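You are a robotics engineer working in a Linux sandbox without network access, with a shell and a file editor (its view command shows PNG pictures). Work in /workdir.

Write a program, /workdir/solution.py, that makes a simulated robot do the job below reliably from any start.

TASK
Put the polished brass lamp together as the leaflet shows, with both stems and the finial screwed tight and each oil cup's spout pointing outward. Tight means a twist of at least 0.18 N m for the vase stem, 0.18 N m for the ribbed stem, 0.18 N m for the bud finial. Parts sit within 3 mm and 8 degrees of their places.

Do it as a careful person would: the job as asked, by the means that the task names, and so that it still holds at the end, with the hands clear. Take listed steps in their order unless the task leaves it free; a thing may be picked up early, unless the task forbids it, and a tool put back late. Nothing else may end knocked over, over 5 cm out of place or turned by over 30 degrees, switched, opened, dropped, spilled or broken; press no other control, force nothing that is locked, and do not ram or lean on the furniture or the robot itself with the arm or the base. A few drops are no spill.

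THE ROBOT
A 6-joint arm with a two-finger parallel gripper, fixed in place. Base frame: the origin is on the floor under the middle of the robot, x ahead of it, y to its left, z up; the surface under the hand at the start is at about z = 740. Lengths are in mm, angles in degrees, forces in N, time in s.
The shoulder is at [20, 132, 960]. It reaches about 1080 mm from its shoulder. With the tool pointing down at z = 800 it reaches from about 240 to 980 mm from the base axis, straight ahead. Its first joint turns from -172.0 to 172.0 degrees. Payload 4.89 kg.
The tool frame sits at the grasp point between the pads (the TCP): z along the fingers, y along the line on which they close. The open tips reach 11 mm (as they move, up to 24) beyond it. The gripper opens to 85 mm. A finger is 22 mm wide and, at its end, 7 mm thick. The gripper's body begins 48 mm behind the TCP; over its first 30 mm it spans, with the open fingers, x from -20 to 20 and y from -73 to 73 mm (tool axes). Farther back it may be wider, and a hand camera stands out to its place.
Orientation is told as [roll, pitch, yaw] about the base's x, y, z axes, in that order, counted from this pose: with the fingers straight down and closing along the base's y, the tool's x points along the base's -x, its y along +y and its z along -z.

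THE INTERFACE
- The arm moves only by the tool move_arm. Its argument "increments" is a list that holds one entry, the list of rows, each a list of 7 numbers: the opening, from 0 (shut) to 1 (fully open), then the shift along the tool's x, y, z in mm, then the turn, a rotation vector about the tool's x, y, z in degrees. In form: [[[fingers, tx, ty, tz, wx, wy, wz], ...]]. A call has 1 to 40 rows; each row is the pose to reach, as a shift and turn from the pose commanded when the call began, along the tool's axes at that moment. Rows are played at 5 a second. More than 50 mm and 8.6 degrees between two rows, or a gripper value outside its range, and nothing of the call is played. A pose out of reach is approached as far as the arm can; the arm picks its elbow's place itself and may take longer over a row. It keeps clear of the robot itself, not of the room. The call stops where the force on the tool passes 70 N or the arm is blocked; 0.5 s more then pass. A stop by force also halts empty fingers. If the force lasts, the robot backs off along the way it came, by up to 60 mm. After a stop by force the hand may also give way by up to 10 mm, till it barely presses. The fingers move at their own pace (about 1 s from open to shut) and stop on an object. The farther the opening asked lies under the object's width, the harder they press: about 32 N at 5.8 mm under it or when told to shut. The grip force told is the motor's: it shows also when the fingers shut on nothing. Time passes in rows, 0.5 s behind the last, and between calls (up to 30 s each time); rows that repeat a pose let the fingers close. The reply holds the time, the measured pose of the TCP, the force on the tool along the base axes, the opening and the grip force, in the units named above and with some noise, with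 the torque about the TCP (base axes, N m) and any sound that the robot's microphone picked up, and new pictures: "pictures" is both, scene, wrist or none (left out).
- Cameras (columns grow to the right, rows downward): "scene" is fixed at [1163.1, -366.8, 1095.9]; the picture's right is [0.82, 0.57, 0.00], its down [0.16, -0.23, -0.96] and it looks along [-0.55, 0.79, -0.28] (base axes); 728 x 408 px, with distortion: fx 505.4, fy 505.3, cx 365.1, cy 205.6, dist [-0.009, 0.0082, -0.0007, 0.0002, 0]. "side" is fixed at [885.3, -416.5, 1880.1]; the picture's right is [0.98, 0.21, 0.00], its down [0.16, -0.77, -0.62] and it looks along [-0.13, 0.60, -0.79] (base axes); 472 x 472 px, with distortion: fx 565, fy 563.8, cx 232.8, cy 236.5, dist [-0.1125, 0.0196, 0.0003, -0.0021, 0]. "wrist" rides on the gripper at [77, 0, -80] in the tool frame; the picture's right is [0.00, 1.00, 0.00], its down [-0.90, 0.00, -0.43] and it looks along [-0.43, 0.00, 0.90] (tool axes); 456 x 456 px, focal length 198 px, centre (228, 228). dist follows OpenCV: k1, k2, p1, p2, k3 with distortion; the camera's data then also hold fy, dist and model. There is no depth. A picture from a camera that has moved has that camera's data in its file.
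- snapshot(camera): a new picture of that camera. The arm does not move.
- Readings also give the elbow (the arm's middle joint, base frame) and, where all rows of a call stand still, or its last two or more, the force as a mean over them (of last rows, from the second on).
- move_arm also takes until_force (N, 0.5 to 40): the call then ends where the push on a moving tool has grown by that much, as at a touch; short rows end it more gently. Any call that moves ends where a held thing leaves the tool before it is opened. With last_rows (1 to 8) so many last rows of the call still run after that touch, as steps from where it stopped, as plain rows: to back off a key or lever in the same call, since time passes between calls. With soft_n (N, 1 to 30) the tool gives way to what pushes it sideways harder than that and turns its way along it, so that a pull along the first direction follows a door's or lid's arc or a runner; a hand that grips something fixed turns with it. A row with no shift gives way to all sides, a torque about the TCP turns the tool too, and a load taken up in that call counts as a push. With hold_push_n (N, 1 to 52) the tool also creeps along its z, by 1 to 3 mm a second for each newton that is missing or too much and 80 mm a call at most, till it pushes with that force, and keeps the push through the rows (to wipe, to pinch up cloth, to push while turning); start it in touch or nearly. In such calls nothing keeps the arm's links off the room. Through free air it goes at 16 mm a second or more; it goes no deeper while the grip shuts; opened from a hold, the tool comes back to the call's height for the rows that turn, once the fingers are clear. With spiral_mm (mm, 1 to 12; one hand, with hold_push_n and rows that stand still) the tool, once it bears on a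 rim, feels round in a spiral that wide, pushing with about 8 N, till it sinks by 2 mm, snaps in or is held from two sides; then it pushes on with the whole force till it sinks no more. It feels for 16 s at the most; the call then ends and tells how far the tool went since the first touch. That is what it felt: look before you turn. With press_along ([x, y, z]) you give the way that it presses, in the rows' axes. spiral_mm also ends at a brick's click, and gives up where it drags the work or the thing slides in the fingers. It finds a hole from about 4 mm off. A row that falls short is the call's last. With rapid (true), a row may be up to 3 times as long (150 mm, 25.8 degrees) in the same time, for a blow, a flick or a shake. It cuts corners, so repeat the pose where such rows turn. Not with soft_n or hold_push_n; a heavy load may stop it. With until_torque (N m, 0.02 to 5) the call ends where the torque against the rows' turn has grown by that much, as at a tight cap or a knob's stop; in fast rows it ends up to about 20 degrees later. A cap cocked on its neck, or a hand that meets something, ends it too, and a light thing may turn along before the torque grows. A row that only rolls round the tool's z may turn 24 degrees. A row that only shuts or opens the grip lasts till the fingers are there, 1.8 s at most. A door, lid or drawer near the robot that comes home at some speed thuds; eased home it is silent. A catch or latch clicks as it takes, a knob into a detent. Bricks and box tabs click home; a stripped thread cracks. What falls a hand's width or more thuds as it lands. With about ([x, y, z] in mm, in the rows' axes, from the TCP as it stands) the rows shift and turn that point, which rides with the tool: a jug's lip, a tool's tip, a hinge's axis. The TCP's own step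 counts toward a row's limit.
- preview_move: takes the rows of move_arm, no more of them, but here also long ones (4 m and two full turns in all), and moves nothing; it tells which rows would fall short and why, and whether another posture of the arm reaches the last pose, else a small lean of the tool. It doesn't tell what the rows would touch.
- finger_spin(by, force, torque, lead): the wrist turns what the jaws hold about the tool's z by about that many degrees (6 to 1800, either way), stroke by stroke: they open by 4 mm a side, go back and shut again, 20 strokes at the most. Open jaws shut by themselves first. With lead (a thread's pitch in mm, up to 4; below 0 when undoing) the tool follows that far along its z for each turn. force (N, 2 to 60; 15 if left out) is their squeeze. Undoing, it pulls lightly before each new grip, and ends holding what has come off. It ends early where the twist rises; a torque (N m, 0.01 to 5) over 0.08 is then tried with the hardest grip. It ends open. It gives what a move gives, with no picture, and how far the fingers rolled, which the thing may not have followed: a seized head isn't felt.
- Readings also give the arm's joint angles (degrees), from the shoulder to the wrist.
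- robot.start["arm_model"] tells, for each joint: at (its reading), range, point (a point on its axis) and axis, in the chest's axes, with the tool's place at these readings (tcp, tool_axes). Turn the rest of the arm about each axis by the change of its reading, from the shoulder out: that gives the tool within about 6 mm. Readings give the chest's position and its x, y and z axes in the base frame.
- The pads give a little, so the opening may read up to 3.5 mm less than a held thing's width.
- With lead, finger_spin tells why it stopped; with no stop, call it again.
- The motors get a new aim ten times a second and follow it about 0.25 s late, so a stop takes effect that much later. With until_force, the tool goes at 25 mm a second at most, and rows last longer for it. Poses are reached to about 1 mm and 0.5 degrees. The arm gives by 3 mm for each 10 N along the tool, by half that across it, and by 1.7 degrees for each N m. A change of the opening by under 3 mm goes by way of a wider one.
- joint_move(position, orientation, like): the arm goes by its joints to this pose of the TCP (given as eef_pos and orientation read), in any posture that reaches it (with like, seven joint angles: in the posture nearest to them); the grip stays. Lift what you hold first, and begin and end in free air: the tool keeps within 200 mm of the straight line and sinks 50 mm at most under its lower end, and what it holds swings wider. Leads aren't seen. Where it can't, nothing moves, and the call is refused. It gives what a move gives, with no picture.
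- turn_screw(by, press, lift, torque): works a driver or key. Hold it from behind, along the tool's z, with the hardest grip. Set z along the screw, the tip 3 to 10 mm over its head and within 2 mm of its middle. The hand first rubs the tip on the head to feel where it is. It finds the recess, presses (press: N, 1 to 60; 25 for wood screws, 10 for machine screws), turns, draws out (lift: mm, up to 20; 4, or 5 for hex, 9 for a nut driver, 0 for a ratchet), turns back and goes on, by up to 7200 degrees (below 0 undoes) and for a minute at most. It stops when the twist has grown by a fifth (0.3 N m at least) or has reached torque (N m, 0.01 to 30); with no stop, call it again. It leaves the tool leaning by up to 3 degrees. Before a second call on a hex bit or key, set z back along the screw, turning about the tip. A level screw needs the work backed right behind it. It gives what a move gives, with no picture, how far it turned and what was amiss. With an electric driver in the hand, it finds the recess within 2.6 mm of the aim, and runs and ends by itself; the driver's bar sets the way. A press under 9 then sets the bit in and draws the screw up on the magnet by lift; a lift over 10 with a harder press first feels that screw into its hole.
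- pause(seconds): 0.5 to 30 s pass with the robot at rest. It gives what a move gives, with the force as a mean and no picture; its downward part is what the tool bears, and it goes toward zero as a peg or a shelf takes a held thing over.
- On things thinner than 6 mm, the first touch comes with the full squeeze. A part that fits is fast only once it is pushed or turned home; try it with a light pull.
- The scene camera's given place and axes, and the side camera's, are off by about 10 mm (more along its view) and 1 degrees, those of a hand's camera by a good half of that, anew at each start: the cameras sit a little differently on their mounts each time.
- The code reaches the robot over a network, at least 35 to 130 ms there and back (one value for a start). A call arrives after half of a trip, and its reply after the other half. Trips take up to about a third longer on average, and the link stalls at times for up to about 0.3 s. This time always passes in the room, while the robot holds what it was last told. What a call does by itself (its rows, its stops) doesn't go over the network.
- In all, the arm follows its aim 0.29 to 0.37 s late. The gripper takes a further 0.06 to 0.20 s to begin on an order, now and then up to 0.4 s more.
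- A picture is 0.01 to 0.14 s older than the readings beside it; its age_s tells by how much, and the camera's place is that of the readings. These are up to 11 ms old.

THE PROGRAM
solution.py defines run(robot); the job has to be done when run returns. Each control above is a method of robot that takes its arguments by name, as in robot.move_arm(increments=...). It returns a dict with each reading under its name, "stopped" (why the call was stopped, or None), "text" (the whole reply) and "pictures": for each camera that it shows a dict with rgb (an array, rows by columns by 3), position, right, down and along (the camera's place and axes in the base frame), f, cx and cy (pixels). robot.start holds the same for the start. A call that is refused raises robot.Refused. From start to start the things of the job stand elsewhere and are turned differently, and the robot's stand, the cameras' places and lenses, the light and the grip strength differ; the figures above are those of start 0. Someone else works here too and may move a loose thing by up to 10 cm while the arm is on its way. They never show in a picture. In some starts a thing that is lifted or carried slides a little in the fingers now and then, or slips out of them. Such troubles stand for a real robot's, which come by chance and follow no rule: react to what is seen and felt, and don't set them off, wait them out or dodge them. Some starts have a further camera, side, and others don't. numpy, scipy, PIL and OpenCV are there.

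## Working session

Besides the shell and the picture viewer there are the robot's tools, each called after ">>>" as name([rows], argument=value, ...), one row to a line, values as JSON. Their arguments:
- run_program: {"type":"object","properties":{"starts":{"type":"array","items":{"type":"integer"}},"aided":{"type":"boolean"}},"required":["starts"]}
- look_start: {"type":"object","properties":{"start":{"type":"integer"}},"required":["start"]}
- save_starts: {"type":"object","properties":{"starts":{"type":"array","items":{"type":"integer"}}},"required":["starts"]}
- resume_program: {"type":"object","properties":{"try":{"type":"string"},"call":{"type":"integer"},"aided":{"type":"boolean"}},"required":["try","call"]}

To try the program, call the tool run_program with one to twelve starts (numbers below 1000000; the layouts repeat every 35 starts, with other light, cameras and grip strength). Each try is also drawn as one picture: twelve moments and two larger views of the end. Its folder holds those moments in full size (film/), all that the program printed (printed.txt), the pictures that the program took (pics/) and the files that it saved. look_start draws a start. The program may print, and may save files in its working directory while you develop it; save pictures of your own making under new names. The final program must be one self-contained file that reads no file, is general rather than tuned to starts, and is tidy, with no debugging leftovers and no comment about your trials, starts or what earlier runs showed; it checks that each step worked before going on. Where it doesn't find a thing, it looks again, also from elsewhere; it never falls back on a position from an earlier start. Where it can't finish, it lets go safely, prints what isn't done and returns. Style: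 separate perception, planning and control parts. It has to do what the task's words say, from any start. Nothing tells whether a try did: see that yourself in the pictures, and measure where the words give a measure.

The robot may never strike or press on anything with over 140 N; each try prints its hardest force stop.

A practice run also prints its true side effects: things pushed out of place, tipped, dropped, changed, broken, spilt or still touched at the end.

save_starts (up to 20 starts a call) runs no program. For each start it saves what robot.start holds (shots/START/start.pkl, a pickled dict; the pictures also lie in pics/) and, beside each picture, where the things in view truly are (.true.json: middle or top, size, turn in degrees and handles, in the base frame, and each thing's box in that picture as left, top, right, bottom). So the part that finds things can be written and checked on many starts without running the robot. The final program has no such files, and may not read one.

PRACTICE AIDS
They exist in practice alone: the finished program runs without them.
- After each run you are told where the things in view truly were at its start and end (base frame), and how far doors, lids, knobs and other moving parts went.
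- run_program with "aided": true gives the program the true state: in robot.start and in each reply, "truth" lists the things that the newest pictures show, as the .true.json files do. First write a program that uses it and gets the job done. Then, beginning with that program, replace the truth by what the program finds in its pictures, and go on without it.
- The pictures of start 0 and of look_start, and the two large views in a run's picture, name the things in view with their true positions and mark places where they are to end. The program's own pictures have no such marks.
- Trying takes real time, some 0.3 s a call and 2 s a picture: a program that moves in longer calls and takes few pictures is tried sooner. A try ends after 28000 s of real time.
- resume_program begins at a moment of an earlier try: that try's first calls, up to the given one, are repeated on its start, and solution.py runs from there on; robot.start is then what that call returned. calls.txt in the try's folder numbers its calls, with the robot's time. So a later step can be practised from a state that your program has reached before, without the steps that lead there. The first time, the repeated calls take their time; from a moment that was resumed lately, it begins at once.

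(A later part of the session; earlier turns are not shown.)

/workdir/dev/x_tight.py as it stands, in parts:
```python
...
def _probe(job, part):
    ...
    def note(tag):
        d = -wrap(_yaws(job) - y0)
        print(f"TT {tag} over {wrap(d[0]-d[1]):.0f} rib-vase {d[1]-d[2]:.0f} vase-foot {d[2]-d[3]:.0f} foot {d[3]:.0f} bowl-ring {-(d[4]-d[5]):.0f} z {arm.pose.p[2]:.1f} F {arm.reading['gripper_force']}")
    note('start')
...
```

>>> run_program(starts=[19,20,21,22,23,24,25,26,27,28,29,30], aided=true)

```text
start 19: the program ran to its end; ended at 1420 s after 576 calls; force stops 0; side effects: none; picture: runs/023_start19/film.png
truly, at the start (base frame, mm): lamp foot middle [412.0, 249.0, 779.0], turned -108.0 degrees; drip plate middle [236.0, 479.0, 751.0], turned 117.0 degrees; large bead middle [334.0, 702.0, 747.0], turned -48.0 degrees; five-armed ring middle [503.0, 714.0, 751.0], turned -48.0 degrees; oil cup middle [790.0, 21.0, 754.0], turned 8.0 degrees; oil cup middle [740.0, 395.0, 754.0], turned 70.0 degrees; oil cup middle [823.0, 106.0, 754.0], turned 55.0 degrees; oil cup middle [641.0, 349.0, 754.0], turned -28.0 degrees; oil cup middle [830.0, 338.0, 754.0], turned -144.0 degrees; lipped bowl middle [984.0, 114.0, 752.0], turned 12.0 degrees; small bead middle [703.0, 257.0, 746.0], turned -121.0 degrees; vase stem middle [404.0, 651.0, 781.0], turned 147.0 degrees; ribbed stem middle [419.0, 537.0, 785.0], turned 76.0 degrees; bud finial middle [675.0, 447.0, 761.0], turned -75.0 degrees
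truly, at the end (base frame, mm): lamp foot middle [411.0, 249.0, 779.0], turned -109.0 degrees; drip plate middle [411.0, 249.0, 783.0], turned 91.0 degrees; large bead middle [411.0, 249.0, 801.0], turned -89.0 degrees; five-armed ring middle [405.0, 246.0, 870.0], turned -71.0 degrees; oil cup middle [451.0, 307.0, 879.0], turned 145.0 degrees; oil cup middle [418.0, 177.0, 881.0], turned 44.0 degrees; oil cup middle [823.0, 106.0, 754.0], turned 55.0 degrees; oil cup middle [479.0, 229.0, 879.0], turned 71.0 degrees; oil cup middle [368.0, 304.0, 879.0], turned -143.0 degrees; lipped bowl middle [901.0, -51.0, 752.0], turned 2.0 degrees; small bead middle [703.0, 257.0, 746.0], turned -121.0 degrees; vase stem middle [411.0, 249.0, 850.0], turned 96.0 degrees; ribbed stem middle [411.0, 249.0, 926.0], turned 26.0 degrees; bud finial middle [675.0, 447.0, 761.0], turned -75.0 degrees
Looking again: the part has slipped in the fingers, or out of them
The vase stem is screwed down to 0.50 N m.
The ribbed stem is screwed down to 0.50 N m.
Looking again: the part has slipped in the fingers, or out of them
Looking again: the place of the oil cup is out of reach
Looking again: the place of the oil cup is out of reach
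Looking again: the place of the oil cup is out of reach
Looking again: the oil cup was not seen in its place
Looking again: the oil cup was not found
Looking again: the oil cup was not found
Looking again: the oil cup was not found
Not put on: oil cup, oil cup, lipped bowl, small bead, bud finial
cpu 107 sim 1419.9 setbacks 7

start 20: the program ran to its end; ended at 1264 s after 411 calls; force stops 0; side effects: none; picture: runs/023_start20/film.png
truly, at the start (base frame, mm): lamp foot middle [551.0, -19.0, 779.0], turned -6.0 degrees; drip plate middle [687.0, 230.0, 751.0], turned 80.0 degrees; large bead middle [708.0, 98.0, 747.0], turned -1.0 degrees; five-armed ring middle [1044.0, 341.0, 751.0], turned 164.0 degrees; oil cup middle [634.0, -366.0, 754.0], turned -134.0 degrees; oil cup middle [973.0, -343.0, 754.0], turned 11.0 degrees; oil cup middle [563.0, -212.0, 754.0], turned -32.0 degrees; oil cup middle [843.0, -181.0, 754.0], turned 83.0 degrees; oil cup middle [759.0, -265.0, 754.0], turned -17.0 degrees; lipped bowl middle [844.0, 4.0, 752.0], turned 53.0 degrees; small bead middle [706.0, 32.0, 746.0], turned -56.0 degrees; vase stem middle [716.0, 359.0, 781.0], turned -113.0 degrees; ribbed stem middle [830.0, 129.0, 785.0], turned 115.0 degrees; bud finial middle [637.0, -199.0, 761.0], turned 0.0 degrees
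truly, at the end (base frame, mm): lamp foot middle [551.0, -19.0, 779.0], turned -7.0 degrees; drip plate middle [551.0, -19.0, 783.0], turned 51.0 degrees; large bead middle [550.0, -19.0, 801.0], turned -12.0 degrees; five-armed ring middle [557.0, -17.0, 870.0], turned 108.0 degrees; oil cup middle [485.0, 4.0, 879.0], turned -108.0 degrees; oil cup middle [552.0, 52.0, 879.0], turned 179.0 degrees; oil cup middle [509.0, -76.0, 879.0], turned -37.0 degrees; oil cup middle [618.0, 3.0, 879.0], turned 107.0 degrees; oil cup middle [592.0, -76.0, 879.0], turned 35.0 degrees; lipped bowl middle [552.0, -19.0, 938.0], turned 39.0 degrees; small bead middle [550.0, -19.0, 956.0], turned -65.0 degrees; vase stem middle [551.0, -19.0, 850.0], turned -180.0 degrees; ribbed stem middle [551.0, -19.0, 926.0], turned 69.0 degrees; bud finial middle [551.0, -19.0, 983.0], turned -21.0 degrees
The vase stem is screwed down to 0.50 N m.
The ribbed stem is screwed down to 0.50 N m.
The bud finial is screwed down to 0.50 N m.
The lamp is together.
cpu 69 sim 1263.5 setbacks 0

start 21: the program ran to its end; ended at 1421 s after 455 calls; force stops 0; side effects: none; picture: runs/023_start21/film.png
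truly, at the start (base frame, mm): lamp foot middle [589.0, 593.0, 779.0], turned 129.0 degrees; drip plate middle [192.0, 523.0, 751.0], turned -45.0 degrees; large bead middle [200.0, 721.0, 747.0], turned 92.0 degrees; five-armed ring middle [444.0, 751.0, 751.0], turned -53.0 degrees; oil cup middle [786.0, 394.0, 754.0], turned 156.0 degrees; oil cup middle [481.0, 485.0, 754.0], turned -22.0 degrees; oil cup middle [653.0, 452.0, 754.0], turned -139.0 degrees; oil cup middle [379.0, 496.0, 754.0], turned 36.0 degrees; oil cup middle [508.0, 373.0, 754.0], turned 43.0 degrees; lipped bowl middle [727.0, 272.0, 752.0], turned -166.0 degrees; small bead middle [894.0, 211.0, 746.0], turned 29.0 degrees; vase stem middle [367.0, 888.0, 781.0], turned 10.0 degrees; ribbed stem middle [274.0, 836.0, 785.0], turned -102.0 degrees; bud finial middle [679.0, 128.0, 761.0], turned -29.0 degrees
truly, at the end (base frame, mm): lamp foot middle [589.0, 593.0, 779.0], turned 129.0 degrees; drip plate middle [589.0, 594.0, 783.0], turned -66.0 degrees; large bead middle [589.0, 593.0, 801.0], turned 63.0 degrees; five-armed ring middle [583.0, 589.0, 870.0], turned -53.0 degrees; oil cup middle [610.0, 659.0, 879.0], turned 162.0 degrees; oil cup middle [532.0, 550.0, 879.0], turned -52.0 degrees; oil cup middle [531.0, 633.0, 879.0], turned -124.0 degrees; oil cup middle [612.0, 526.0, 879.0], turned 19.0 degrees; oil cup middle [659.0, 594.0, 879.0], turned 90.0 degrees; lipped bowl middle [589.0, 593.0, 938.0], turned -125.0 degrees; small bead middle [588.0, 592.0, 956.0], turned 54.0 degrees; vase stem middle [589.0, 593.0, 850.0], turned -43.0 degrees; ribbed stem middle [589.0, 593.0, 926.0], turned -162.0 degrees; bud finial middle [589.0, 593.0, 983.0], turned -31.0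 degrees
The vase stem is screwed down to 0.50 N m.
The ribbed stem is screwed down to 0.50 N m.
Looking again: the oil cup is not under the hand
The bud finial is screwed down to 0.50 N m.
Looking again: the oil cup was not seen in its place
The lamp is together.
cpu 75 sim 1421.1 setbacks 0

start 22: the program ran to its end; ended at 1401 s after 418 calls; force stops 0; side effects: none; picture: runs/023_start22/film.png
truly, at the start (base frame, mm): lamp foot middle [662.0, 588.0, 779.0], turned -70.0 degrees; drip plate middle [371.0, 574.0, 751.0], turned 126.0 degrees; large bead middle [148.0, 488.0, 747.0], turned -96.0 degrees; five-armed ring middle [436.0, 783.0, 751.0], turned -35.0 degrees; oil cup middle [445.0, 461.0, 754.0], turned -62.0 degrees; oil cup middle [748.0, 144.0, 754.0], turned 111.0 degrees; oil cup middle [782.0, 392.0, 754.0], turned -77.0 degrees; oil cup middle [482.0, 315.0, 754.0], turned -21.0 degrees; oil cup middle [580.0, 152.0, 754.0], turned 165.0 degrees; lipped bowl middle [656.0, 322.0, 752.0], turned 7.0 degrees; small bead middle [935.0, 486.0, 746.0], turned 153.0 degrees; vase stem middle [177.0, 754.0, 781.0], turned 102.0 degrees; ribbed stem middle [488.0, 897.0, 785.0], turned -42.0 degrees; bud finial middle [592.0, 397.0, 761.0], turned 39.0 degrees
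truly, at the end (base frame, mm): lamp foot middle [654.0, 579.0, 779.0], turned -71.0 degrees; drip plate middle [654.0, 579.0, 783.0], turned 110.0 degrees; large bead middle [654.0, 579.0, 801.0], turned -126.0 degrees; five-armed ring middle [649.0, 577.0, 870.0], turned -62.0 degrees; oil cup middle [604.0, 629.0, 879.0], turned -135.0 degrees; oil cup middle [724.0, 569.0, 879.0], turned 81.0 degrees; oil cup middle [592.0, 547.0, 879.0], turned -62.0 degrees; oil cup middle [667.0, 510.0, 879.0], turned 10.0 degrees; oil cup middle [686.0, 642.0, 879.0], turned 152.0 degrees; lipped bowl middle [654.0, 579.0, 938.0], turned 9.0 degrees; small bead middle [654.0, 579.0, 956.0], turned 155.0 degrees; vase stem middle [654.0, 579.0, 850.0], turned 35.0 degrees; ribbed stem middle [654.0, 579.0, 926.0], turned -96.0 degrees; bud finial middle [654.0, 579.0, 983.0], turned 2.0 degrees
The vase stem is screwed down to 0.50 N m.
The ribbed stem is screwed down to 0.50 N m.
The bud finial is screwed down to 0.50 N m.
The lamp is together.
cpu 58 sim 1400.6 setbacks 0

start 23: the program ran to its end; ended at 1887 s after 568 calls; force stops 0; side effects: none; picture: runs/023_start23/film.png
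truly, at the start (base frame, mm): lamp foot middle [709.0, 137.0, 779.0], turned -92.0 degrees; drip plate middle [478.0, 130.0, 751.0], turned 134.0 degrees; large bead middle [490.0, 303.0, 747.0], turned 62.0 degrees; five-armed ring middle [743.0, 346.0, 751.0], turned -55.0 degrees; oil cup middle [459.0, -117.0, 754.0], turned 136.0 degrees; oil cup middle [544.0, -283.0, 754.0], turned -153.0 degrees; oil cup middle [859.0, -330.0, 754.0], turned 25.0 degrees; oil cup middle [658.0, 19.0, 754.0], turned -6.0 degrees; oil cup middle [912.0, -138.0, 754.0], turned 131.0 degrees; lipped bowl middle [754.0, -19.0, 752.0], turned -100.0 degrees; small bead middle [586.0, -147.0, 746.0], turned 4.0 degrees; vase stem middle [574.0, 581.0, 781.0], turned -53.0 degrees; ribbed stem middle [775.0, 501.0, 785.0], turned -138.0 degrees; bud finial middle [609.0, -62.0, 761.0], turned -161.0 degrees
truly, at the end (base frame, mm): lamp foot middle [709.0, 137.0, 779.0], turned -94.0 degrees; drip plate middle [709.0, 137.0, 783.0], turned 132.0 degrees; large bead middle [710.0, 137.0, 801.0], turned 34.0 degrees; five-armed ring middle [702.0, 137.0, 870.0], turned -93.0 degrees; oil cup middle [691.0, 206.0, 879.0], turned -165.0 degrees; oil cup middle [763.0, 93.0, 879.0], turned 50.0 degrees; oil cup middle [638.0, 142.0, 879.0], turned -93.0 degrees; oil cup middle [683.0, 72.0, 879.0], turned -21.0 degrees; oil cup middle [767.0, 176.0, 879.0], turned 123.0 degrees; lipped bowl middle [709.0, 136.0, 938.0], turned -95.0 degrees; small bead middle [710.0, 137.0, 956.0], turned 25.0 degrees; vase stem middle [709.0, 137.0, 850.0], turned -120.0 degrees; ribbed stem middle [709.0, 137.0, 926.0], turned 60.0 degrees; bud finial middle [709.0, 137.0, 983.0], turned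 174.0 degrees
The vase stem is screwed down to 0.50 N m.
Looking again: the part has slipped in the fingers, or out of them
Looking again: the part has slipped in the fingers, or out of them
Looking again: stopped in row 7: the held thing left the tool; the commanded pose is now the measure
The ribbed stem is screwed down to 0.47 N m.
Looking again: the part has slipped in the fingers, or out of them
Looking again: the part has slipped in the fingers, or out of them
The bud finial is screwed down to 0.38 N m.
The lamp is together.
cpu 80 sim 1886.5 setbacks 0

start 24: the program ran to its end; ended at 1107 s after 356 calls; force stops 0; side effects: none; picture: runs/023_start24/film.png
truly, at the start (base frame, mm): lamp foot middle [563.0, 469.0, 779.0], turned 20.0 degrees; drip plate middle [267.0, 540.0, 751.0], turned -42.0 degrees; large bead middle [156.0, 679.0, 747.0], turned -6.0 degrees; five-armed ring middle [455.0, 642.0, 751.0], turned -56.0 degrees; oil cup middle [680.0, 127.0, 754.0], turned 28.0 degrees; oil cup middle [522.0, 266.0, 754.0], turned 149.0 degrees; oil cup middle [475.0, 123.0, 754.0], turned -64.0 degrees; oil cup middle [336.0, 407.0, 754.0], turned -50.0 degrees; oil cup middle [624.0, 70.0, 754.0], turned 147.0 degrees; lipped bowl middle [833.0, 232.0, 752.0], turned 35.0 degrees; small bead middle [574.0, 207.0, 746.0], turned -60.0 degrees; vase stem middle [123.0, 606.0, 781.0], turned 158.0 degrees; ribbed stem middle [352.0, 750.0, 785.0], turned 98.0 degrees; bud finial middle [893.0, 423.0, 761.0], turned 91.0 degrees
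truly, at the end (base frame, mm): lamp foot middle [563.0, 469.0, 779.0], turned 20.0 degrees; drip plate middle [562.0, 470.0, 783.0], turned -63.0 degrees; large bead middle [563.0, 470.0, 801.0], turned -46.0 degrees; five-armed ring middle [557.0, 466.0, 870.0], turned -60.0 degrees; oil cup middle [633.0, 461.0, 879.0], turned 84.0 degrees; oil cup middle [511.0, 516.0, 879.0], turned -132.0 degrees; oil cup middle [501.0, 434.0, 879.0], turned -60.0 degrees; oil cup middle [577.0, 400.0, 879.0], turned 11.0 degrees; oil cup middle [591.0, 533.0, 879.0], turned 156.0 degrees; lipped bowl middle [563.0, 469.0, 938.0], turned 88.0 degrees; small bead middle [562.0, 469.0, 956.0], turned -41.0 degrees; vase stem middle [563.0, 469.0, 850.0], turned 91.0 degrees; ribbed stem middle [563.0, 469.0, 926.0], turned 42.0 degrees; bud finial middle [563.0, 469.0, 983.0], turned 72.0 degrees
The vase stem is screwed down to 0.50 N m.
The ribbed stem is screwed down to 0.50 N m.
The bud finial is screwed down to 0.50 N m.
The lamp is together.
cpu 61 sim 1106.8 setbacks 0

start 25: the program ran to its end; ended at 1626 s after 460 calls; force stops 0; side effects: none; picture: runs/023_start25/film.png
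truly, at the start (base frame, mm): lamp foot middle [501.0, 488.0, 779.0], turned 42.0 degrees; drip plate middle [332.0, 632.0, 751.0], turned -44.0 degrees; large bead middle [433.0, 933.0, 747.0], turned 20.0 degrees; five-armed ring middle [538.0, 727.0, 751.0], turned -52.0 degrees; oil cup middle [731.0, 428.0, 754.0], turned -75.0 degrees; oil cup middle [590.0, 341.0, 754.0], turned 96.0 degrees; oil cup middle [618.0, 548.0, 754.0], turned -32.0 degrees; oil cup middle [711.0, 597.0, 754.0], turned 129.0 degrees; oil cup middle [981.0, 334.0, 754.0], turned 165.0 degrees; lipped bowl middle [897.0, 413.0, 752.0], turned -31.0 degrees; small bead middle [779.0, 237.0, 746.0], turned 65.0 degrees; vase stem middle [219.0, 748.0, 781.0], turned 48.0 degrees; ribbed stem middle [364.0, 459.0, 785.0], turned -14.0 degrees; bud finial middle [848.0, 233.0, 761.0], turned 146.0 degrees
truly, at the end (base frame, mm): lamp foot middle [501.0, 487.0, 779.0], turned 41.0 degrees; drip plate middle [502.0, 487.0, 783.0], turned -65.0 degrees; large bead middle [502.0, 487.0, 801.0], turned -8.0 degrees; five-armed ring middle [496.0, 485.0, 870.0], turned -62.0 degrees; oil cup middle [452.0, 537.0, 879.0], turned -134.0 degrees; oil cup middle [571.0, 478.0, 879.0], turned 82.0 degrees; oil cup middle [440.0, 455.0, 879.0], turned -63.0 degrees; oil cup middle [514.0, 418.0, 879.0], turned 8.0 degrees; oil cup middle [533.0, 551.0, 879.0], turned 154.0 degrees; lipped bowl middle [501.0, 487.0, 938.0], turned 7.0 degrees; small bead middle [501.0, 488.0, 956.0], turned 80.0 degrees; vase stem middle [501.0, 487.0, 850.0], turned -7.0 degrees; ribbed stem middle [501.0, 487.0, 926.0], turned -56.0 degrees; bud finial middle [501.0, 487.0, 983.0], turned 125.0 degrees
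The vase stem is screwed down to 0.50 N m.
The ribbed stem is screwed down to 0.50 N m.
The bud finial is screwed down to 0.46 N m.
The lamp is together.
cpu 66 sim 1625.8 setbacks 0

start 26: the program ran to its end; ended at 1272 s after 416 calls; force stops 0; side effects: none; picture: runs/023_start26/film.png
truly, at the start (base frame, mm): lamp foot middle [651.0, 481.0, 779.0], turned 45.0 degrees; drip plate middle [308.0, 510.0, 751.0], turned 5.0 degrees; large bead middle [371.0, 888.0, 747.0], turned 20.0 degrees; five-armed ring middle [484.0, 667.0, 751.0], turned 131.0 degrees; oil cup middle [473.0, 380.0, 754.0], turned 61.0 degrees; oil cup middle [615.0, 232.0, 754.0], turned 121.0 degrees; oil cup middle [544.0, 157.0, 754.0], turned 179.0 degrees; oil cup middle [819.0, 287.0, 754.0], turned 36.0 degrees; oil cup middle [533.0, 291.0, 754.0], turned 117.0 degrees; lipped bowl middle [943.0, 241.0, 752.0], turned 176.0 degrees; small bead middle [689.0, 363.0, 746.0], turned 78.0 degrees; vase stem middle [308.0, 832.0, 781.0], turned 157.0 degrees; ribbed stem middle [216.0, 615.0, 785.0], turned -53.0 degrees; bud finial middle [772.0, 401.0, 761.0], turned -98.0 degrees
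truly, at the end (base frame, mm): lamp foot middle [651.0, 481.0, 779.0], turned 44.0 degrees; drip plate middle [651.0, 481.0, 783.0], turned -15.0 degrees; large bead middle [650.0, 480.0, 801.0], turned -33.0 degrees; five-armed ring middle [657.0, 480.0, 870.0], turned 83.0 degrees; oil cup middle [664.0, 412.0, 879.0], turned 11.0 degrees; oil cup middle [680.0, 544.0, 879.0], turned 155.0 degrees; oil cup middle [599.0, 529.0, 879.0], turned -133.0 degrees; oil cup middle [721.0, 472.0, 879.0], turned 83.0 degrees; oil cup middle [589.0, 446.0, 879.0], turned -61.0 degrees; lipped bowl middle [651.0, 480.0, 938.0], turned -130.0 degrees; small bead middle [650.0, 481.0, 956.0], turned 81.0 degrees; vase stem middle [651.0, 481.0, 850.0], turned 90.0 degrees; ribbed stem middle [651.0, 481.0, 926.0], turned -111.0 degrees; bud finial middle [651.0, 481.0, 983.0], turned -124.0 degrees
The vase stem is screwed down to 0.50 N m.
The ribbed stem is screwed down to 0.50 N m.
The bud finial is screwed down to 0.50 N m.
The lamp is together.
cpu 74 sim 1271.9 setbacks 0

start 27: the program ran to its end; ended at 1265 s after 444 calls; force stops 0; side effects: none; picture: runs/023_start27/film.png
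truly, at the start (base frame, mm): lamp foot middle [605.0, 500.0, 779.0], turned 43.0 degrees; drip plate middle [331.0, 454.0, 751.0], turned 132.0 degrees; large bead middle [229.0, 838.0, 747.0], turned 127.0 degrees; five-armed ring middle [490.0, 680.0, 751.0], turned 82.0 degrees; oil cup middle [681.0, 403.0, 754.0], turned -40.0 degrees; oil cup middle [470.0, 275.0, 754.0], turned 49.0 degrees; oil cup middle [847.0, 183.0, 754.0], turned -30.0 degrees; oil cup middle [470.0, 397.0, 754.0], turned -86.0 degrees; oil cup middle [602.0, 171.0, 754.0], turned -171.0 degrees; lipped bowl middle [807.0, 372.0, 752.0], turned -92.0 degrees; small bead middle [932.0, 156.0, 746.0], turned -125.0 degrees; vase stem middle [428.0, 889.0, 781.0], turned 91.0 degrees; ribbed stem middle [694.0, 637.0, 785.0], turned 94.0 degrees; bud finial middle [888.0, 452.0, 761.0], turned -140.0 degrees
truly, at the end (base frame, mm): lamp foot middle [605.0, 500.0, 779.0], turned 43.0 degrees; drip plate middle [605.0, 500.0, 783.0], turned 121.0 degrees; large bead middle [604.0, 501.0, 801.0], turned 86.0 degrees; five-armed ring middle [611.0, 499.0, 870.0], turned 86.0 degrees; oil cup middle [545.0, 462.0, 879.0], turned -58.0 degrees; oil cup middle [675.0, 495.0, 879.0], turned 86.0 degrees; oil cup middle [622.0, 432.0, 879.0], turned 14.0 degrees; oil cup middle [551.0, 544.0, 879.0], turned -130.0 degrees; oil cup middle [631.0, 565.0, 879.0], turned 158.0 degrees; lipped bowl middle [605.0, 500.0, 938.0], turned -54.0 degrees; small bead middle [605.0, 500.0, 956.0], turned -96.0 degrees; vase stem middle [605.0, 500.0, 850.0], turned 35.0 degrees; ribbed stem middle [605.0, 500.0, 926.0], turned 55.0 degrees; bud finial middle [605.0, 500.0, 983.0], turned -157.0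 degrees
The vase stem is screwed down to 0.50 N m.
Looking again: the part has slipped in the fingers, or out of them
The ribbed stem is screwed down to 0.50 N m.
Looking again: the part has slipped in the fingers, or out of them
The bud finial is screwed down to 0.50 N m.
The lamp is together.
cpu 67 sim 1264.5 setbacks 0

start 28: the program ran to its end; ended at 1083 s after 457 calls; force stops 0; side effects: none; picture: runs/023_start28/film.png
truly, at the start (base frame, mm): lamp foot middle [236.0, 399.0, 779.0], turned 56.0 degrees; drip plate middle [449.0, 301.0, 751.0], turned -41.0 degrees; large bead middle [323.0, 503.0, 747.0], turned -173.0 degrees; five-armed ring middle [88.0, 659.0, 751.0], turned 66.0 degrees; oil cup middle [583.0, 209.0, 754.0], turned -35.0 degrees; oil cup middle [688.0, 64.0, 754.0], turned -103.0 degrees; oil cup middle [872.0, 154.0, 754.0], turned -122.0 degrees; oil cup middle [564.0, 477.0, 754.0], turned -45.0 degrees; oil cup middle [920.0, 290.0, 754.0], turned -176.0 degrees; lipped bowl middle [750.0, 283.0, 752.0], turned -54.0 degrees; small bead middle [750.0, 139.0, 746.0], turned -137.0 degrees; vase stem middle [350.0, 639.0, 781.0], turned -98.0 degrees; ribbed stem middle [489.0, 458.0, 785.0], turned -53.0 degrees; bud finial middle [691.0, 224.0, 761.0], turned -167.0 degrees
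truly, at the end (base frame, mm): lamp foot middle [235.0, 399.0, 779.0], turned 56.0 degrees; drip plate middle [235.0, 399.0, 783.0], turned -11.0 degrees; large bead middle [235.0, 399.0, 801.0], turned -172.0 degrees; five-armed ring middle [238.0, 392.0, 870.0], turned 27.0 degrees; oil cup middle [268.0, 336.0, 879.0], turned 27.0 degrees; oil cup middle [172.0, 430.0, 879.0], turned -116.0 degrees; oil cup middle [246.0, 468.0, 879.0], turned 171.0 degrees; oil cup middle [547.0, 471.0, 754.0], turned -44.0 degrees; oil cup middle [304.0, 410.0, 879.0], turned 99.0 degrees; lipped bowl middle [750.0, 283.0, 752.0], turned -54.0 degrees; small bead middle [750.0, 139.0, 746.0], turned -137.0 degrees; vase stem middle [235.0, 399.0, 850.0], turned -136.0 degrees; ribbed stem middle [235.0, 399.0, 926.0], turned -72.0 degrees; bud finial middle [691.0, 224.0, 761.0], turned -167.0 degrees
The vase stem is screwed down to 0.50 N m.
The ribbed stem is screwed down to 0.50 N m.
Looking again: the place of the oil cup is out of reach
Looking again: the place of the oil cup is out of reach
Looking again: the place of the oil cup is out of reach
Looking again: the place of the oil cup is out of reach
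Looking again: the place of the oil cup is out of reach
Looking again: the place of the oil cup is out of reach
Looking again: the place of the oil cup is out of reach
Not put on: oil cup, lipped bowl, small bead, bud finial
cpu 61 sim 1083.3 setbacks 7

start 29: the program ran to its end; ended at 1247 s after 412 calls; force stops 0; side effects: none; picture: runs/023_start29/film.png
truly, at the start (base frame, mm): lamp foot middle [687.0, 490.0, 779.0], turned 110.0 degrees; drip plate middle [249.0, 510.0, 751.0], turned -25.0 degrees; large bead middle [566.0, 397.0, 747.0], turned 3.0 degrees; five-armed ring middle [513.0, 646.0, 751.0], turned 97.0 degrees; oil cup middle [599.0, 218.0, 754.0], turned -77.0 degrees; oil cup middle [657.0, 158.0, 754.0], turned -176.0 degrees; oil cup middle [939.0, 23.0, 754.0], turned -53.0 degrees; oil cup middle [684.0, 283.0, 754.0], turned -144.0 degrees; oil cup middle [1041.0, 118.0, 754.0], turned -44.0 degrees; lipped bowl middle [819.0, 352.0, 752.0], turned -81.0 degrees; small bead middle [954.0, 273.0, 746.0], turned -4.0 degrees; vase stem middle [325.0, 698.0, 781.0], turned 95.0 degrees; ribbed stem middle [440.0, 787.0, 785.0], turned 44.0 degrees; bud finial middle [1012.0, 442.0, 761.0], turned 124.0 degrees
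truly, at the end (base frame, mm): lamp foot middle [687.0, 490.0, 779.0], turned 109.0 degrees; drip plate middle [687.0, 491.0, 783.0], turned -55.0 degrees; large bead middle [688.0, 491.0, 801.0], turned 2.0 degrees; five-armed ring middle [693.0, 489.0, 870.0], turned 78.0 degrees; oil cup middle [622.0, 462.0, 879.0], turned -66.0 degrees; oil cup middle [722.0, 551.0, 879.0], turned 150.0 degrees; oil cup middle [694.0, 420.0, 879.0], turned 6.0 degrees; oil cup middle [640.0, 542.0, 879.0], turned -138.0 degrees; oil cup middle [755.0, 476.0, 879.0], turned 78.0 degrees; lipped bowl middle [687.0, 491.0, 938.0], turned -62.0 degrees; small bead middle [686.0, 490.0, 956.0], turned 14.0 degrees; vase stem middle [687.0, 490.0, 850.0], turned 40.0 degrees; ribbed stem middle [687.0, 490.0, 926.0], turned -15.0 degrees; bud finial middle [687.0, 490.0, 983.0], turned 104.0 degrees
The vase stem is screwed down to 0.50 N m.
The ribbed stem is screwed down to 0.50 N m.
The bud finial is screwed down to 0.50 N m.
The lamp is together.
cpu 65 sim 1247.3 setbacks 0

start 30: the program ran to its end; ended at 1626 s after 585 calls; force stops 0; side effects: none; picture: runs/023_start30/film.png
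truly, at the start (base frame, mm): lamp foot middle [717.0, 574.0, 779.0], turned 27.0 degrees; drip plate middle [307.0, 485.0, 751.0], turned -118.0 degrees; large bead middle [337.0, 692.0, 747.0], turned -131.0 degrees; five-armed ring middle [529.0, 663.0, 751.0], turned -47.0 degrees; oil cup middle [591.0, 335.0, 754.0], turned 134.0 degrees; oil cup middle [486.0, 524.0, 754.0], turned 78.0 degrees; oil cup middle [821.0, 276.0, 754.0], turned -95.0 degrees; oil cup middle [889.0, 143.0, 754.0], turned -102.0 degrees; oil cup middle [660.0, 207.0, 754.0], turned -128.0 degrees; lipped bowl middle [801.0, 433.0, 752.0], turned -51.0 degrees; small bead middle [945.0, 404.0, 746.0], turned -15.0 degrees; vase stem middle [400.0, 612.0, 781.0], turned -130.0 degrees; ribbed stem middle [428.0, 760.0, 785.0], turned 165.0 degrees; bud finial middle [863.0, 543.0, 761.0], turned -127.0 degrees
truly, at the end (base frame, mm): lamp foot middle [686.0, 547.0, 779.0], turned 26.0 degrees; drip plate middle [686.0, 548.0, 783.0], turned -139.0 degrees; large bead middle [686.0, 548.0, 801.0], turned -161.0 degrees; five-armed ring middle [680.0, 545.0, 870.0], turned -61.0 degrees; oil cup middle [699.0, 479.0, 879.0], turned 12.0 degrees; oil cup middle [755.0, 539.0, 879.0], turned 82.0 degrees; oil cup middle [634.0, 596.0, 879.0], turned -133.0 degrees; oil cup middle [624.0, 514.0, 879.0], turned -61.0 degrees; oil cup middle [715.0, 612.0, 879.0], turned 151.0 degrees; lipped bowl middle [687.0, 547.0, 938.0], turned -60.0 degrees; small bead middle [687.0, 547.0, 956.0], turned -13.0 degrees; vase stem middle [686.0, 547.0, 850.0], turned -173.0 degrees; ribbed stem middle [686.0, 547.0, 926.0], turned 117.0 degrees; bud finial middle [686.0, 547.0, 983.0], turned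 -158.0 degrees
Looking again: the part has slipped in the fingers, or out of them
Looking again: the part has slipped in the fingers, or out of them
The vase stem is screwed down to 0.50 N m.
The ribbed stem is screwed down to 0.50 N m.
The bud finial is screwed down to 0.50 N m.
Looking again: no free way for the hand
Looking again: no free way for the hand
Looking again: no free way for the hand
Looking again: no free way for the hand
Looking again: no free way for the hand
Looking again: no free way for the hand
Looking again: no free way for the hand
Not tightened or not checked: bud finial
cpu 81 sim 1625.5 setbacks 7
```

```bash
cd /workdir; for d in runs/023*; do echo "== $d $(grep -h -o 'grip w [0-9.]*/28 F [0-9.]*' $d/log.txt | tail -1)"; grep -h "^TT" $d/log.txt | grep -v start | sed -e 's/^TT //' -e 's/rib-vase/rv/' -e 's/vase-foot/vf/' -e 's/bowl-ring/br/' -e 's/ F [0-9.]*$//'; done
```

```text
== runs/023_start19 
== runs/023_start20 grip w 29.0/28 F 39.3
turned 2110.0 over -57 rv 0 vf 0 foot -0 br -0 z 993.1
slow 0.1 stop True T -0.11 roll 56 over -1 rv 0 vf 0 foot -0 br -0 z 993.1
slow 0.18 stop True T -0.03 roll 14 over 13 rv 0 vf 0 foot -0 br -0 z 993.2
slow 0.26 stop True T -0.13 roll 16 over 17 rv 0 vf 0 foot -0 br -0 z 992.6
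run_down 0.5 over 31 rv 1 vf 0 foot -0 br -1 z 992.7
== runs/023_start21 grip w 28.9/28 F 33.8
turned 2110.0 over -49 rv 0 vf 0 foot -0 br -0 z 989.8
slow 0.1 stop True T -0.08 roll 48 over -2 rv 0 vf 0 foot -0 br -0 z 989.5
slow 0.18 stop True T -0.05 roll 11 over 9 rv 0 vf 0 foot -0 br -0 z 989.2
slow 0.26 stop True T -0.2 roll 6 over 15 rv 0 vf 0 foot -0 br -0 z 989.3
run_down 0.5 over 36 rv 3 vf 2 foot -0 br -2 z 990.8
== runs/023_start22 grip w 29.0/28 F 31.7
turned 2110.0 over -51 rv 0 vf 0 foot -0 br -0 z 991.9
slow 0.1 stop True T -0.07 roll 50 over -1 rv 0 vf 0 foot -0 br -0 z 991.7
slow 0.18 stop True T -0.16 roll 10 over 9 rv 0 vf 0 foot -0 br -0 z 991.6
slow 0.26 stop True T -0.13 roll 7 over 15 rv 0 vf 0 foot -0 br -0 z 991.7
run_down 0.47 over 32 rv 1 vf 1 foot -0 br -2 z 989.6
extra 0.0 over 33 rv 2 vf 2 foot -0 br -2 z 991.3
extra 0.0 over 35 rv 3 vf 2 foot -0 br -3 z 990.0
extra 0.0 over 36 rv 4 vf 3 foot -0 br -4 z 991.3
extra 0.5 over 38 rv 5 vf 4 foot -0 br -6 z 990.1
== runs/023_start23 grip w 28.3/28 F 23.3
turned 2110.0 over -51 rv 0 vf 0 foot -0 br -0 z 991.7
slow 0.1 stop True T -0.12 roll 50 over -2 rv 0 vf 0 foot -0 br -0 z 991.9
slow 0.18 stop True T -0.09 roll 12 over 10 rv 0 vf 0 foot -0 br -0 z 992.1
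slow 0.26 stop True T -0.09 roll 7 over 16 rv 0 vf 0 foot -0 br -0 z 992.1
run_down 0.38 over 27 rv 1 vf 0 foot 1 br -1 z 990.9
extra 0.0 over 27 rv 2 vf 0 foot 1 br -1 z 990.1
extra 0.0 over 29 rv 1 vf 1 foot 1 br -2 z 991.1
extra 0.38 over 30 rv 2 vf 1 foot 1 br -2 z 990.0
extra 0.0 over 31 rv 3 vf 1 foot 1 br -3 z 989.8
extra 0.29 over 32 rv 3 vf 2 foot 1 br -4 z 989.9
extra 0.0 over 33 rv 4 vf 2 foot 1 br -4 z 990.6
extra 0.0 over 33 rv 4 vf 3 foot 1 br -4 z 990.1
extra 0.29 over 33 rv 5 vf 3 foot 1 br -4 z 990.1
== runs/023_start24 grip w 27.7/28 F 44.0
turned 2110.0 over -50 rv 0 vf 0 foot -0 br -0 z 991.6
slow 0.1 stop True T -0.14 roll 52 over 2 rv 0 vf 0 foot -0 br -0 z 991.2
slow 0.18 stop True T -0.14 roll 8 over 10 rv 0 vf 0 foot -0 br -0 z 991.5
slow 0.26 stop True T -0.16 roll 6 over 15 rv 0 vf 0 foot -0 br -0 z 991.6
run_down 0.5 over 32 rv 0 vf 0 foot -0 br -0 z 991.6
== runs/023_start25 grip w 28.5/28 F 25.3
turned 2110.0 over -56 rv 0 vf 0 foot -0 br -0 z 990.7
slow 0.1 stop True T -0.08 roll 55 over -1 rv 0 vf 0 foot -0 br -0 z 989.9
slow 0.18 stop True T -0.1 roll 11 over 10 rv 0 vf 0 foot -0 br -0 z 989.5
slow 0.26 stop True T -0.11 roll 14 over 17 rv 0 vf 0 foot -0 br -0 z 989.6
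run_down 0.45 over 31 rv 1 vf 0 foot 1 br -1 z 991.3
extra 0.41 over 33 rv 2 vf 1 foot 1 br -2 z 990.0
extra 0.0 over 35 rv 3 vf 1 foot 1 br -3 z 991.0
extra 0.41 over 35 rv 4 vf 2 foot 1 br -4 z 989.8
extra 0.0 over 37 rv 4 vf 3 foot 1 br -4 z 991.2
extra 0.46 over 37 rv 5 vf 3 foot 1 br -5 z 990.5
extra 0.0 over 38 rv 6 vf 3 foot 1 br -5 z 991.3
extra 0.0 over 39 rv 6 vf 4 foot 1 br -6 z 990.7
extra 0.0 over 40 rv 7 vf 4 foot 1 br -7 z 990.1
== runs/023_start26 grip w 28.5/28 F 40.4
turned 2110.0 over -52 rv 0 vf 0 foot -0 br -0 z 992.0
slow 0.1 stop True T -0.12 roll 51 over -2 rv 0 vf 0 foot -0 br -0 z 992.6
slow 0.18 stop True T -0.06 roll 13 over 11 rv 0 vf 0 foot -0 br -0 z 993.0
slow 0.26 stop True T -0.05 roll 4 over 15 rv 0 vf 0 foot -0 br -0 z 993.0
run_down 0.5 over 34 rv 1 vf 0 foot -0 br -1 z 993.2
== runs/023_start27 grip w 28.6/28 F 42.1
turned 2110.0 over -56 rv 0 vf 0 foot -0 br 1 z 991.9
slow 0.1 stop True T -0.1 roll 54 over -2 rv 0 vf 0 foot -0 br 1 z 991.5
slow 0.18 stop True T -0.11 roll 11 over 9 rv 0 vf 0 foot -0 br -0 z 990.6
slow 0.26 stop True T -0.16 roll 16 over 15 rv 0 vf 0 foot -0 br -0 z 990.8
run_down 0.5 over 35 rv 0 vf 0 foot -0 br -0 z 990.9
== runs/023_start28 
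== runs/023_start29 grip w 28.8/28 F 34.1
turned 2110.0 over -46 rv 0 vf 0 foot -0 br -0 z 994.8
slow 0.1 stop True T -0.11 roll 45 over -1 rv 0 vf 0 foot -0 br -0 z 993.7
slow 0.18 stop True T -0.17 roll 10 over 9 rv 0 vf 0 foot -0 br -0 z 994.1
slow 0.26 stop True T -0.16 roll 7 over 15 rv 0 vf 0 foot -0 br -0 z 994.3
run_down 0.5 over 30 rv 1 vf 0 foot -0 br -0 z 994.7
== runs/023_start30 grip w 28.7/28 F 33.8
turned 2110.0 over -58 rv -1 vf 0 foot -0 br -1 z 992.1
slow 0.1 stop True T -0.12 roll 58 over 0 rv -1 vf 0 foot -0 br -1 z 992.0
slow 0.18 stop True T 0.01 roll 13 over 13 rv 0 vf 0 foot -0 br -1 z 992.4
slow 0.26 stop True T -0.14 roll 14 over 16 rv 0 vf 0 foot -0 br -1 z 992.8
run_down 0.5 over 36 rv 2 vf 2 foot -0 br -3 z 991.1
```

```bash
cd /workdir; sed -n '/ribbed stem is screwed/,$p' runs/023_start19/log.txt | cut -c1-200; echo; sed -n '/finial is screwed/,$p' runs/023_start30/log.txt | cut -c1-200;  echo; sed -n '/finial is screwed/,$p' runs/023_start21/log.txt | cut -c1-200
```

```text
The ribbed stem is screwed down to 0.50 N m.
[644.1]   lamp True support 0.92/305 fit [-0.6   0.04  0.  ] -0.9 err [0.3 0.  0. ]
[645.7]   ring [ -0.64  -0.65 119.  ] err [-0.4  -0.38  0.  ] yaw -0.0
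[648.9] located oil cup [642.17 352.89 740.  ] support 1.00/168 err [-0.94 -0.08  0.  ] yaw 0.2
[659.0]   grip w 43.5/44 F 33.9 tilt 0>0 gap 43.5 roll -42 hover support 1.00/165 [-0.12  0.64  0.  ]
      [660.8] held w 43.5 z 11.4 err [-1.01 -2.09  9.4 ] yaw 2.2
      [666.8] held w 43.5 z 147.0 err [ 2.01 -0.22  9.  ] yaw 2.7
      [668.2] held w 43.5 z 142.8 err [ 2.35 -0.44  8.8 ] yaw 2.2
      [671.2] held w 43.5 z 142.7 err [ 2.35 -0.44  8.7 ] yaw 2.2
      [674.7] move_arm [474.1, 225.0, 910.4] w 43.5 F [0.1, 1.5, -0.2] the tool went since the first touch: [0.7, -1.0, -8.8] | stopped in row 10: it sank and bears again, or is held from two sides
      [674.7] held w 43.5 z 134.0 err [ 1.19 -0.52 10.  ] yaw 2.2 tilt 2
      [677.3] held w 43.5 z 133.7 err [ 1.99 -0.82  8.7 ] yaw 2.2
[677.3]   inserted [ 2.15 -0.87  8.7 ] err [ 1.99 -0.82  8.7 ] yaw 2.2
[687.1]   oil cup turned -2.4 nominal err [-0.17  0.05  0.  ] yaw 2.0
[690.4] located oil cup [831.78 334.2  740.  ] support 1.00/163 err [-0.87 -0.16  0.  ] yaw 0.5
[705.3]   grip w 43.6/44 F 34.4 tilt 0>0 gap 39.1 roll 68 hover support 1.00/164 [ 1.11 -0.37  0.  ]
[730.0]   inserted [ 0.2   0.05 -0.1 ] err [-0.13  0.12 -0.1 ] yaw 5.6
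[739.4]   oil cup turned -6.1 nominal err [-0.33  0.07  0.  ] yaw 6.0
[752.1]   grip w 43.4/44 F 34.2 tilt 0>0 gap 7.0 roll 88 hover support 1.00/83 [-0.54 -0.1   0.  ]
[763.2]   oil cup turned 0.1 nominal err [-0.73 -0.18  0.  ] yaw -0.0
[767.3] located oil cup [788.37  25.61 740.  ] support 1.00/162 err [-1.    0.16  0.  ] yaw -0.0
[778.5]   grip w 43.6/44 F 34.6 tilt 0>0 gap 36.7 roll -107 hover support 0.98/164 [-0.45  0.38  0.  ]
      [785.1] move_arm [675.6, 128.5, 789.8] w 0.0 F [-0.7, 0.3, 2.4] stopped in row 20: the held thing left the tool
      [785.1] held w 0.0 z 13.3 err [-4.52 18.44 16.3 ] yaw 4.5 tilt 14
Looking again: the part has slipped in the fingers, or out of them
      [786.5] held w 0.0 z 13.2 err [-4.42 18.04 16.2 ] yaw 4.6 tilt 14
[816.4]   lamp True support 0.83/496 fit [-0.13  0.95  0.  ] 0.4 err [0.3 0.  0. ]
[820.6] survey done, 69 pictures, leaflet [762.14 507.97 740.  ] 44
     oil cup [681.61 105.93 740.  ] err [-0.78  0.92  0.  ] yaw 0.3
[823.2] located oil cup [681.09 105.37 740.  ] support 0.99/165 err [-1.3   0.36  0.  ] yaw 0.3
[833.5]   grip w 43.6/44 F 34.0 tilt 0>0 gap 43.5 roll -16 hover support 0.99/167 [0.89 0.62 0.  ]
[851.7]   inserted [ 0.64  0.6  -0.2 ] err [ 0.74  0.48 -0.2 ] yaw -0.5
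[861.4]   oil cup turned -0.1 nominal err [ 0.09 -0.12  0.  ] yaw -0.0
[864.5] located oil cup [735.48 396.25 740.  ] support 1.00/160 err [-0.29 -0.29  0.  ] yaw -0.2
[880.5]   grip w 43.4/44 F 34.2 tilt 0>0 gap 43.5 roll -139 hover support 0.72/165 [-0.99 -0.07  0.  ]
Looking again: the place of the oil cup is out of reach
[892.8]   set down [749.3  350.75 740.  ] err [-0.59 -0.08  0.  ] yaw 0.8
[920.7]   lamp True support 0.86/560 fit [0.48 0.96 0.  ] 0.1 err [0.3 0.  0. ]
[920.7] survey done, 82 pictures, leaflet [762.14 507.97 740.  ] 44
     oil cup [749.3  350.75 740.  ] err [-0.59 -0.08  0.  ] yaw 0.8
[926.2] located oil cup [748.59 350.4  740.  ] support 1.00/171 err [-1.29 -0.43  0.  ] yaw 0.3
[937.8]   grip w 43.4/44 F 34.5 tilt 0>0 gap 43.5 roll -139 hover support 0.72/168 [-0.64 -0.38  0.  ]
Looking again: the place of the oil cup is out of reach
[949.6]   set down [750.3  349.44 740.  ] err [-0.59  0.61  0.  ] yaw 0.3
[983.0]   lamp True support 0.94/179 fit [-2.39 -1.83  0.  ] 2.3 err [0.3 0.  0. ]
[983.0] survey done, 92 pictures, leaflet [762.14 507.97 740.  ] 44
     oil cup [750.3  349.44 740.  ] err [-0.59  0.61  0.  ] yaw 0.3
[988.4] located oil cup [750.38 349.07 740.  ] support 1.00/167 err [-0.51  0.24  0.  ] yaw 0.5
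[1001.9]   grip w 43.6/44 F 34.2 tilt 0>0 gap 43.5 roll -140 hover support 0.43/165 [1.07 1.19 0.  ]
Looking again: the place of the oil cup is out of reach
[1013.7]   set down [749.46 348.27 740.  ] err [-0.43 -0.56  0.  ] yaw 0.5
[1043.1]   lamp True support 0.96/108 fit [0. 0. 0.] 0.0 err [-0.12 -1.28  0.  ]
[1043.1] survey done, 102 pictures, leaflet [762.14 507.97 740.  ] 44
     oil cup [749.46 348.27 740.  ] err [-0.43 -0.56  0.  ] yaw 0.5
[1048.8] located oil cup [749.12 348.66 740.  ] support 1.00/163 err [-0.77 -0.17  0.  ] yaw 0.4
[1060.9]   grip w 43.5/44 F 34.6 tilt 0>0 gap 43.5 roll -140 hover support 0.43/166 [0.94 0.14 0.  ]
      [1085.0] move_arm [409.5, 181.0, 901.6] w 43.5 F [-1.4, -0.5, 0.4] the tool went since the first touch: [-3.8, -0.5, -8.6] | stopped in row 10: it sank and bears again, or is held from two sides
      [1085.0] held w 43.5 z 125.3 err [-0.08 -0.46  2.3 ] yaw -0.5 tilt 5
[1085.0]   inserted [-3.63 -0.06  0.3 ] err [-0.08 -0.46  2.3 ] yaw -0.5 tilt 5
[1102.8]   oil cup turned None nominal err [ 3.55 -1.4   0.  ] yaw -0.4
Looking again: the oil cup was not seen in its place
[1126.6]   lamp True support 0.85/506 fit [0. 0. 0.] 0.0 err [-0.67 -0.34  0.  ]
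[1232.8] survey done, 138 pictures, leaflet [762.14 507.97 740.  ] 44
     lipped bowl [899.59 -49.77 740.  ] err [-1.41  1.23  0.  ] yaw -0.1
     oil cup [819.35 109.22 740.  ] err [0.03 0.64 0.  ] yaw -0.7
     small bead [703.18 257.83 740.  ] err [0.18 0.83 0.  ]
     bud finial [674.38 446.78 740.  ] err [-0.62 -0.22  0.  ]
Looking again: the oil cup was not found
[1258.6]   lamp True support 0.89/271 fit [ 0.49 -0.54  0.  ] 0.3 err [-0.67 -0.34  0.  ]
[1290.9] survey done, 151 pictures, leaflet [762.14 507.97 740.  ] 44
Looking again: the oil cup was not found
[1318.2]   lamp True support 0.80/514 fit [0.13 0.06 0.  ] 3.3 err [-0.67 -0.34  0.  ]
[1410.5] survey done, 185 pictures, leaflet [762.14 507.97 740.  ] 44
Looking again: the oil cup was not found
Not put on: oil cup, oil cup, lipped bowl, small bead, bud finial
cpu 107 sim 1419.9 setbacks 7

The bud finial is screwed down to 0.50 N m.
[1377.5]   lamp True support 0.73/489 fit [1.13 0.41 0.  ] -2.9 err [0.6 0.7 0. ]
[1379.9]   oil cup turned -0.2 nominal err [ 0.05 -1.52  0.  ] yaw 2.6
[1382.5]   oil cup turned 0.7 nominal err [-3.36 -0.91  0.  ] yaw 2.6
[1394.2]   oil cup turned -4.3 nominal err [-3.48  2.21  0.  ] yaw 6.6
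Looking again: no free way for the hand
[1417.1]   lamp True support 0.69/578 fit [-0.51  2.1   0.  ] -3.0 err [0.6 0.7 0. ]
[1417.1] survey done, 99 pictures, leaflet [848.15 629.57 740.  ] 43
[1426.2]   oil cup turned -4.1 nominal err [-3.48  2.21  0.  ] yaw 6.6
Looking again: no free way for the hand
[1455.5]   lamp True support 0.78/506 fit [-0.71 -0.12  0.  ] -3.1 err [0.6 0.7 0. ]
[1455.5] survey done, 108 pictures, leaflet [848.15 629.57 740.  ] 43
[1464.9]   oil cup turned -4.3 nominal err [-3.48  2.21  0.  ] yaw 6.6
Looking again: no free way for the hand
[1490.3]   lamp True support 0.75/419 fit [-0.44  1.19  0.  ] -2.4 err [0.6 0.7 0. ]
[1490.3] survey done, 116 pictures, leaflet [848.15 629.57 740.  ] 43
[1499.8]   oil cup turned -4.1 nominal err [-3.48  2.21  0.  ] yaw 6.6
Looking again: no free way for the hand
[1528.5]   lamp True support 0.83/292 fit [-0.1   0.58  0.  ] -2.7 err [0.6 0.7 0. ]
[1528.5] survey done, 125 pictures, leaflet [848.15 629.57 740.  ] 43
[1539.9]   oil cup turned -4.8 nominal err [-3.48  2.21  0.  ] yaw 6.6
Looking again: no free way for the hand
[1563.9]   lamp True support 0.65/446 fit [1.07 0.54 0.  ] -2.6 err [0.6 0.7 0. ]
[1563.9] survey done, 133 pictures, leaflet [848.15 629.57 740.  ] 43
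[1573.0]   oil cup turned -4.2 nominal err [-3.48  2.21  0.  ] yaw 6.6
Looking again: no free way for the hand
[1601.8]   lamp True support 0.79/573 fit [-0.74  0.31  0.  ] -2.7 err [0.6 0.7 0. ]
[1601.8] survey done, 142 pictures, leaflet [848.15 629.57 740.  ] 43
[1613.8]   oil cup turned -4.0 nominal err [-3.48  2.21  0.  ] yaw 6.6
Looking again: no free way for the hand
Not tightened or not checked: bud finial
cpu 81 sim 1625.5 setbacks 7

The bud finial is screwed down to 0.50 N m.
[1295.9]   lamp True support 0.75/494 fit [-0.63 -0.89  0.  ] -2.1 err [-0.1  0.6  0. ]
[1298.2]   oil cup turned 1.3 nominal err [ 2.84 -0.8   0.  ] yaw 2.4
[1303.1]   oil cup turned -0.5 nominal err [3.89 3.   0.  ] yaw 3.4
[1305.8]   oil cup turned 1.0 nominal err [-0.79 -2.06  0.  ] yaw 2.4
[1320.0]   oil cup turned None nominal err [0.86 4.61 0.  ] yaw 3.4
Looking again: the oil cup was not seen in its place
[1344.8]   lamp True support 0.78/484 fit [-0.98 -0.02  0.  ] -2.9 err [-0.1  0.6  0. ]
[1359.7] survey done, 97 pictures, leaflet [682.51 654.09 740.  ] 45
[1391.1]   oil cup turned 0.3 nominal err [0.86 3.61 0.  ] yaw 3.4
[1414.1]   oil cup turned -0.6 nominal err [-2.45  2.89  0.  ] yaw 3.4
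The lamp is together.
cpu 75 sim 1421.1 setbacks 0
```

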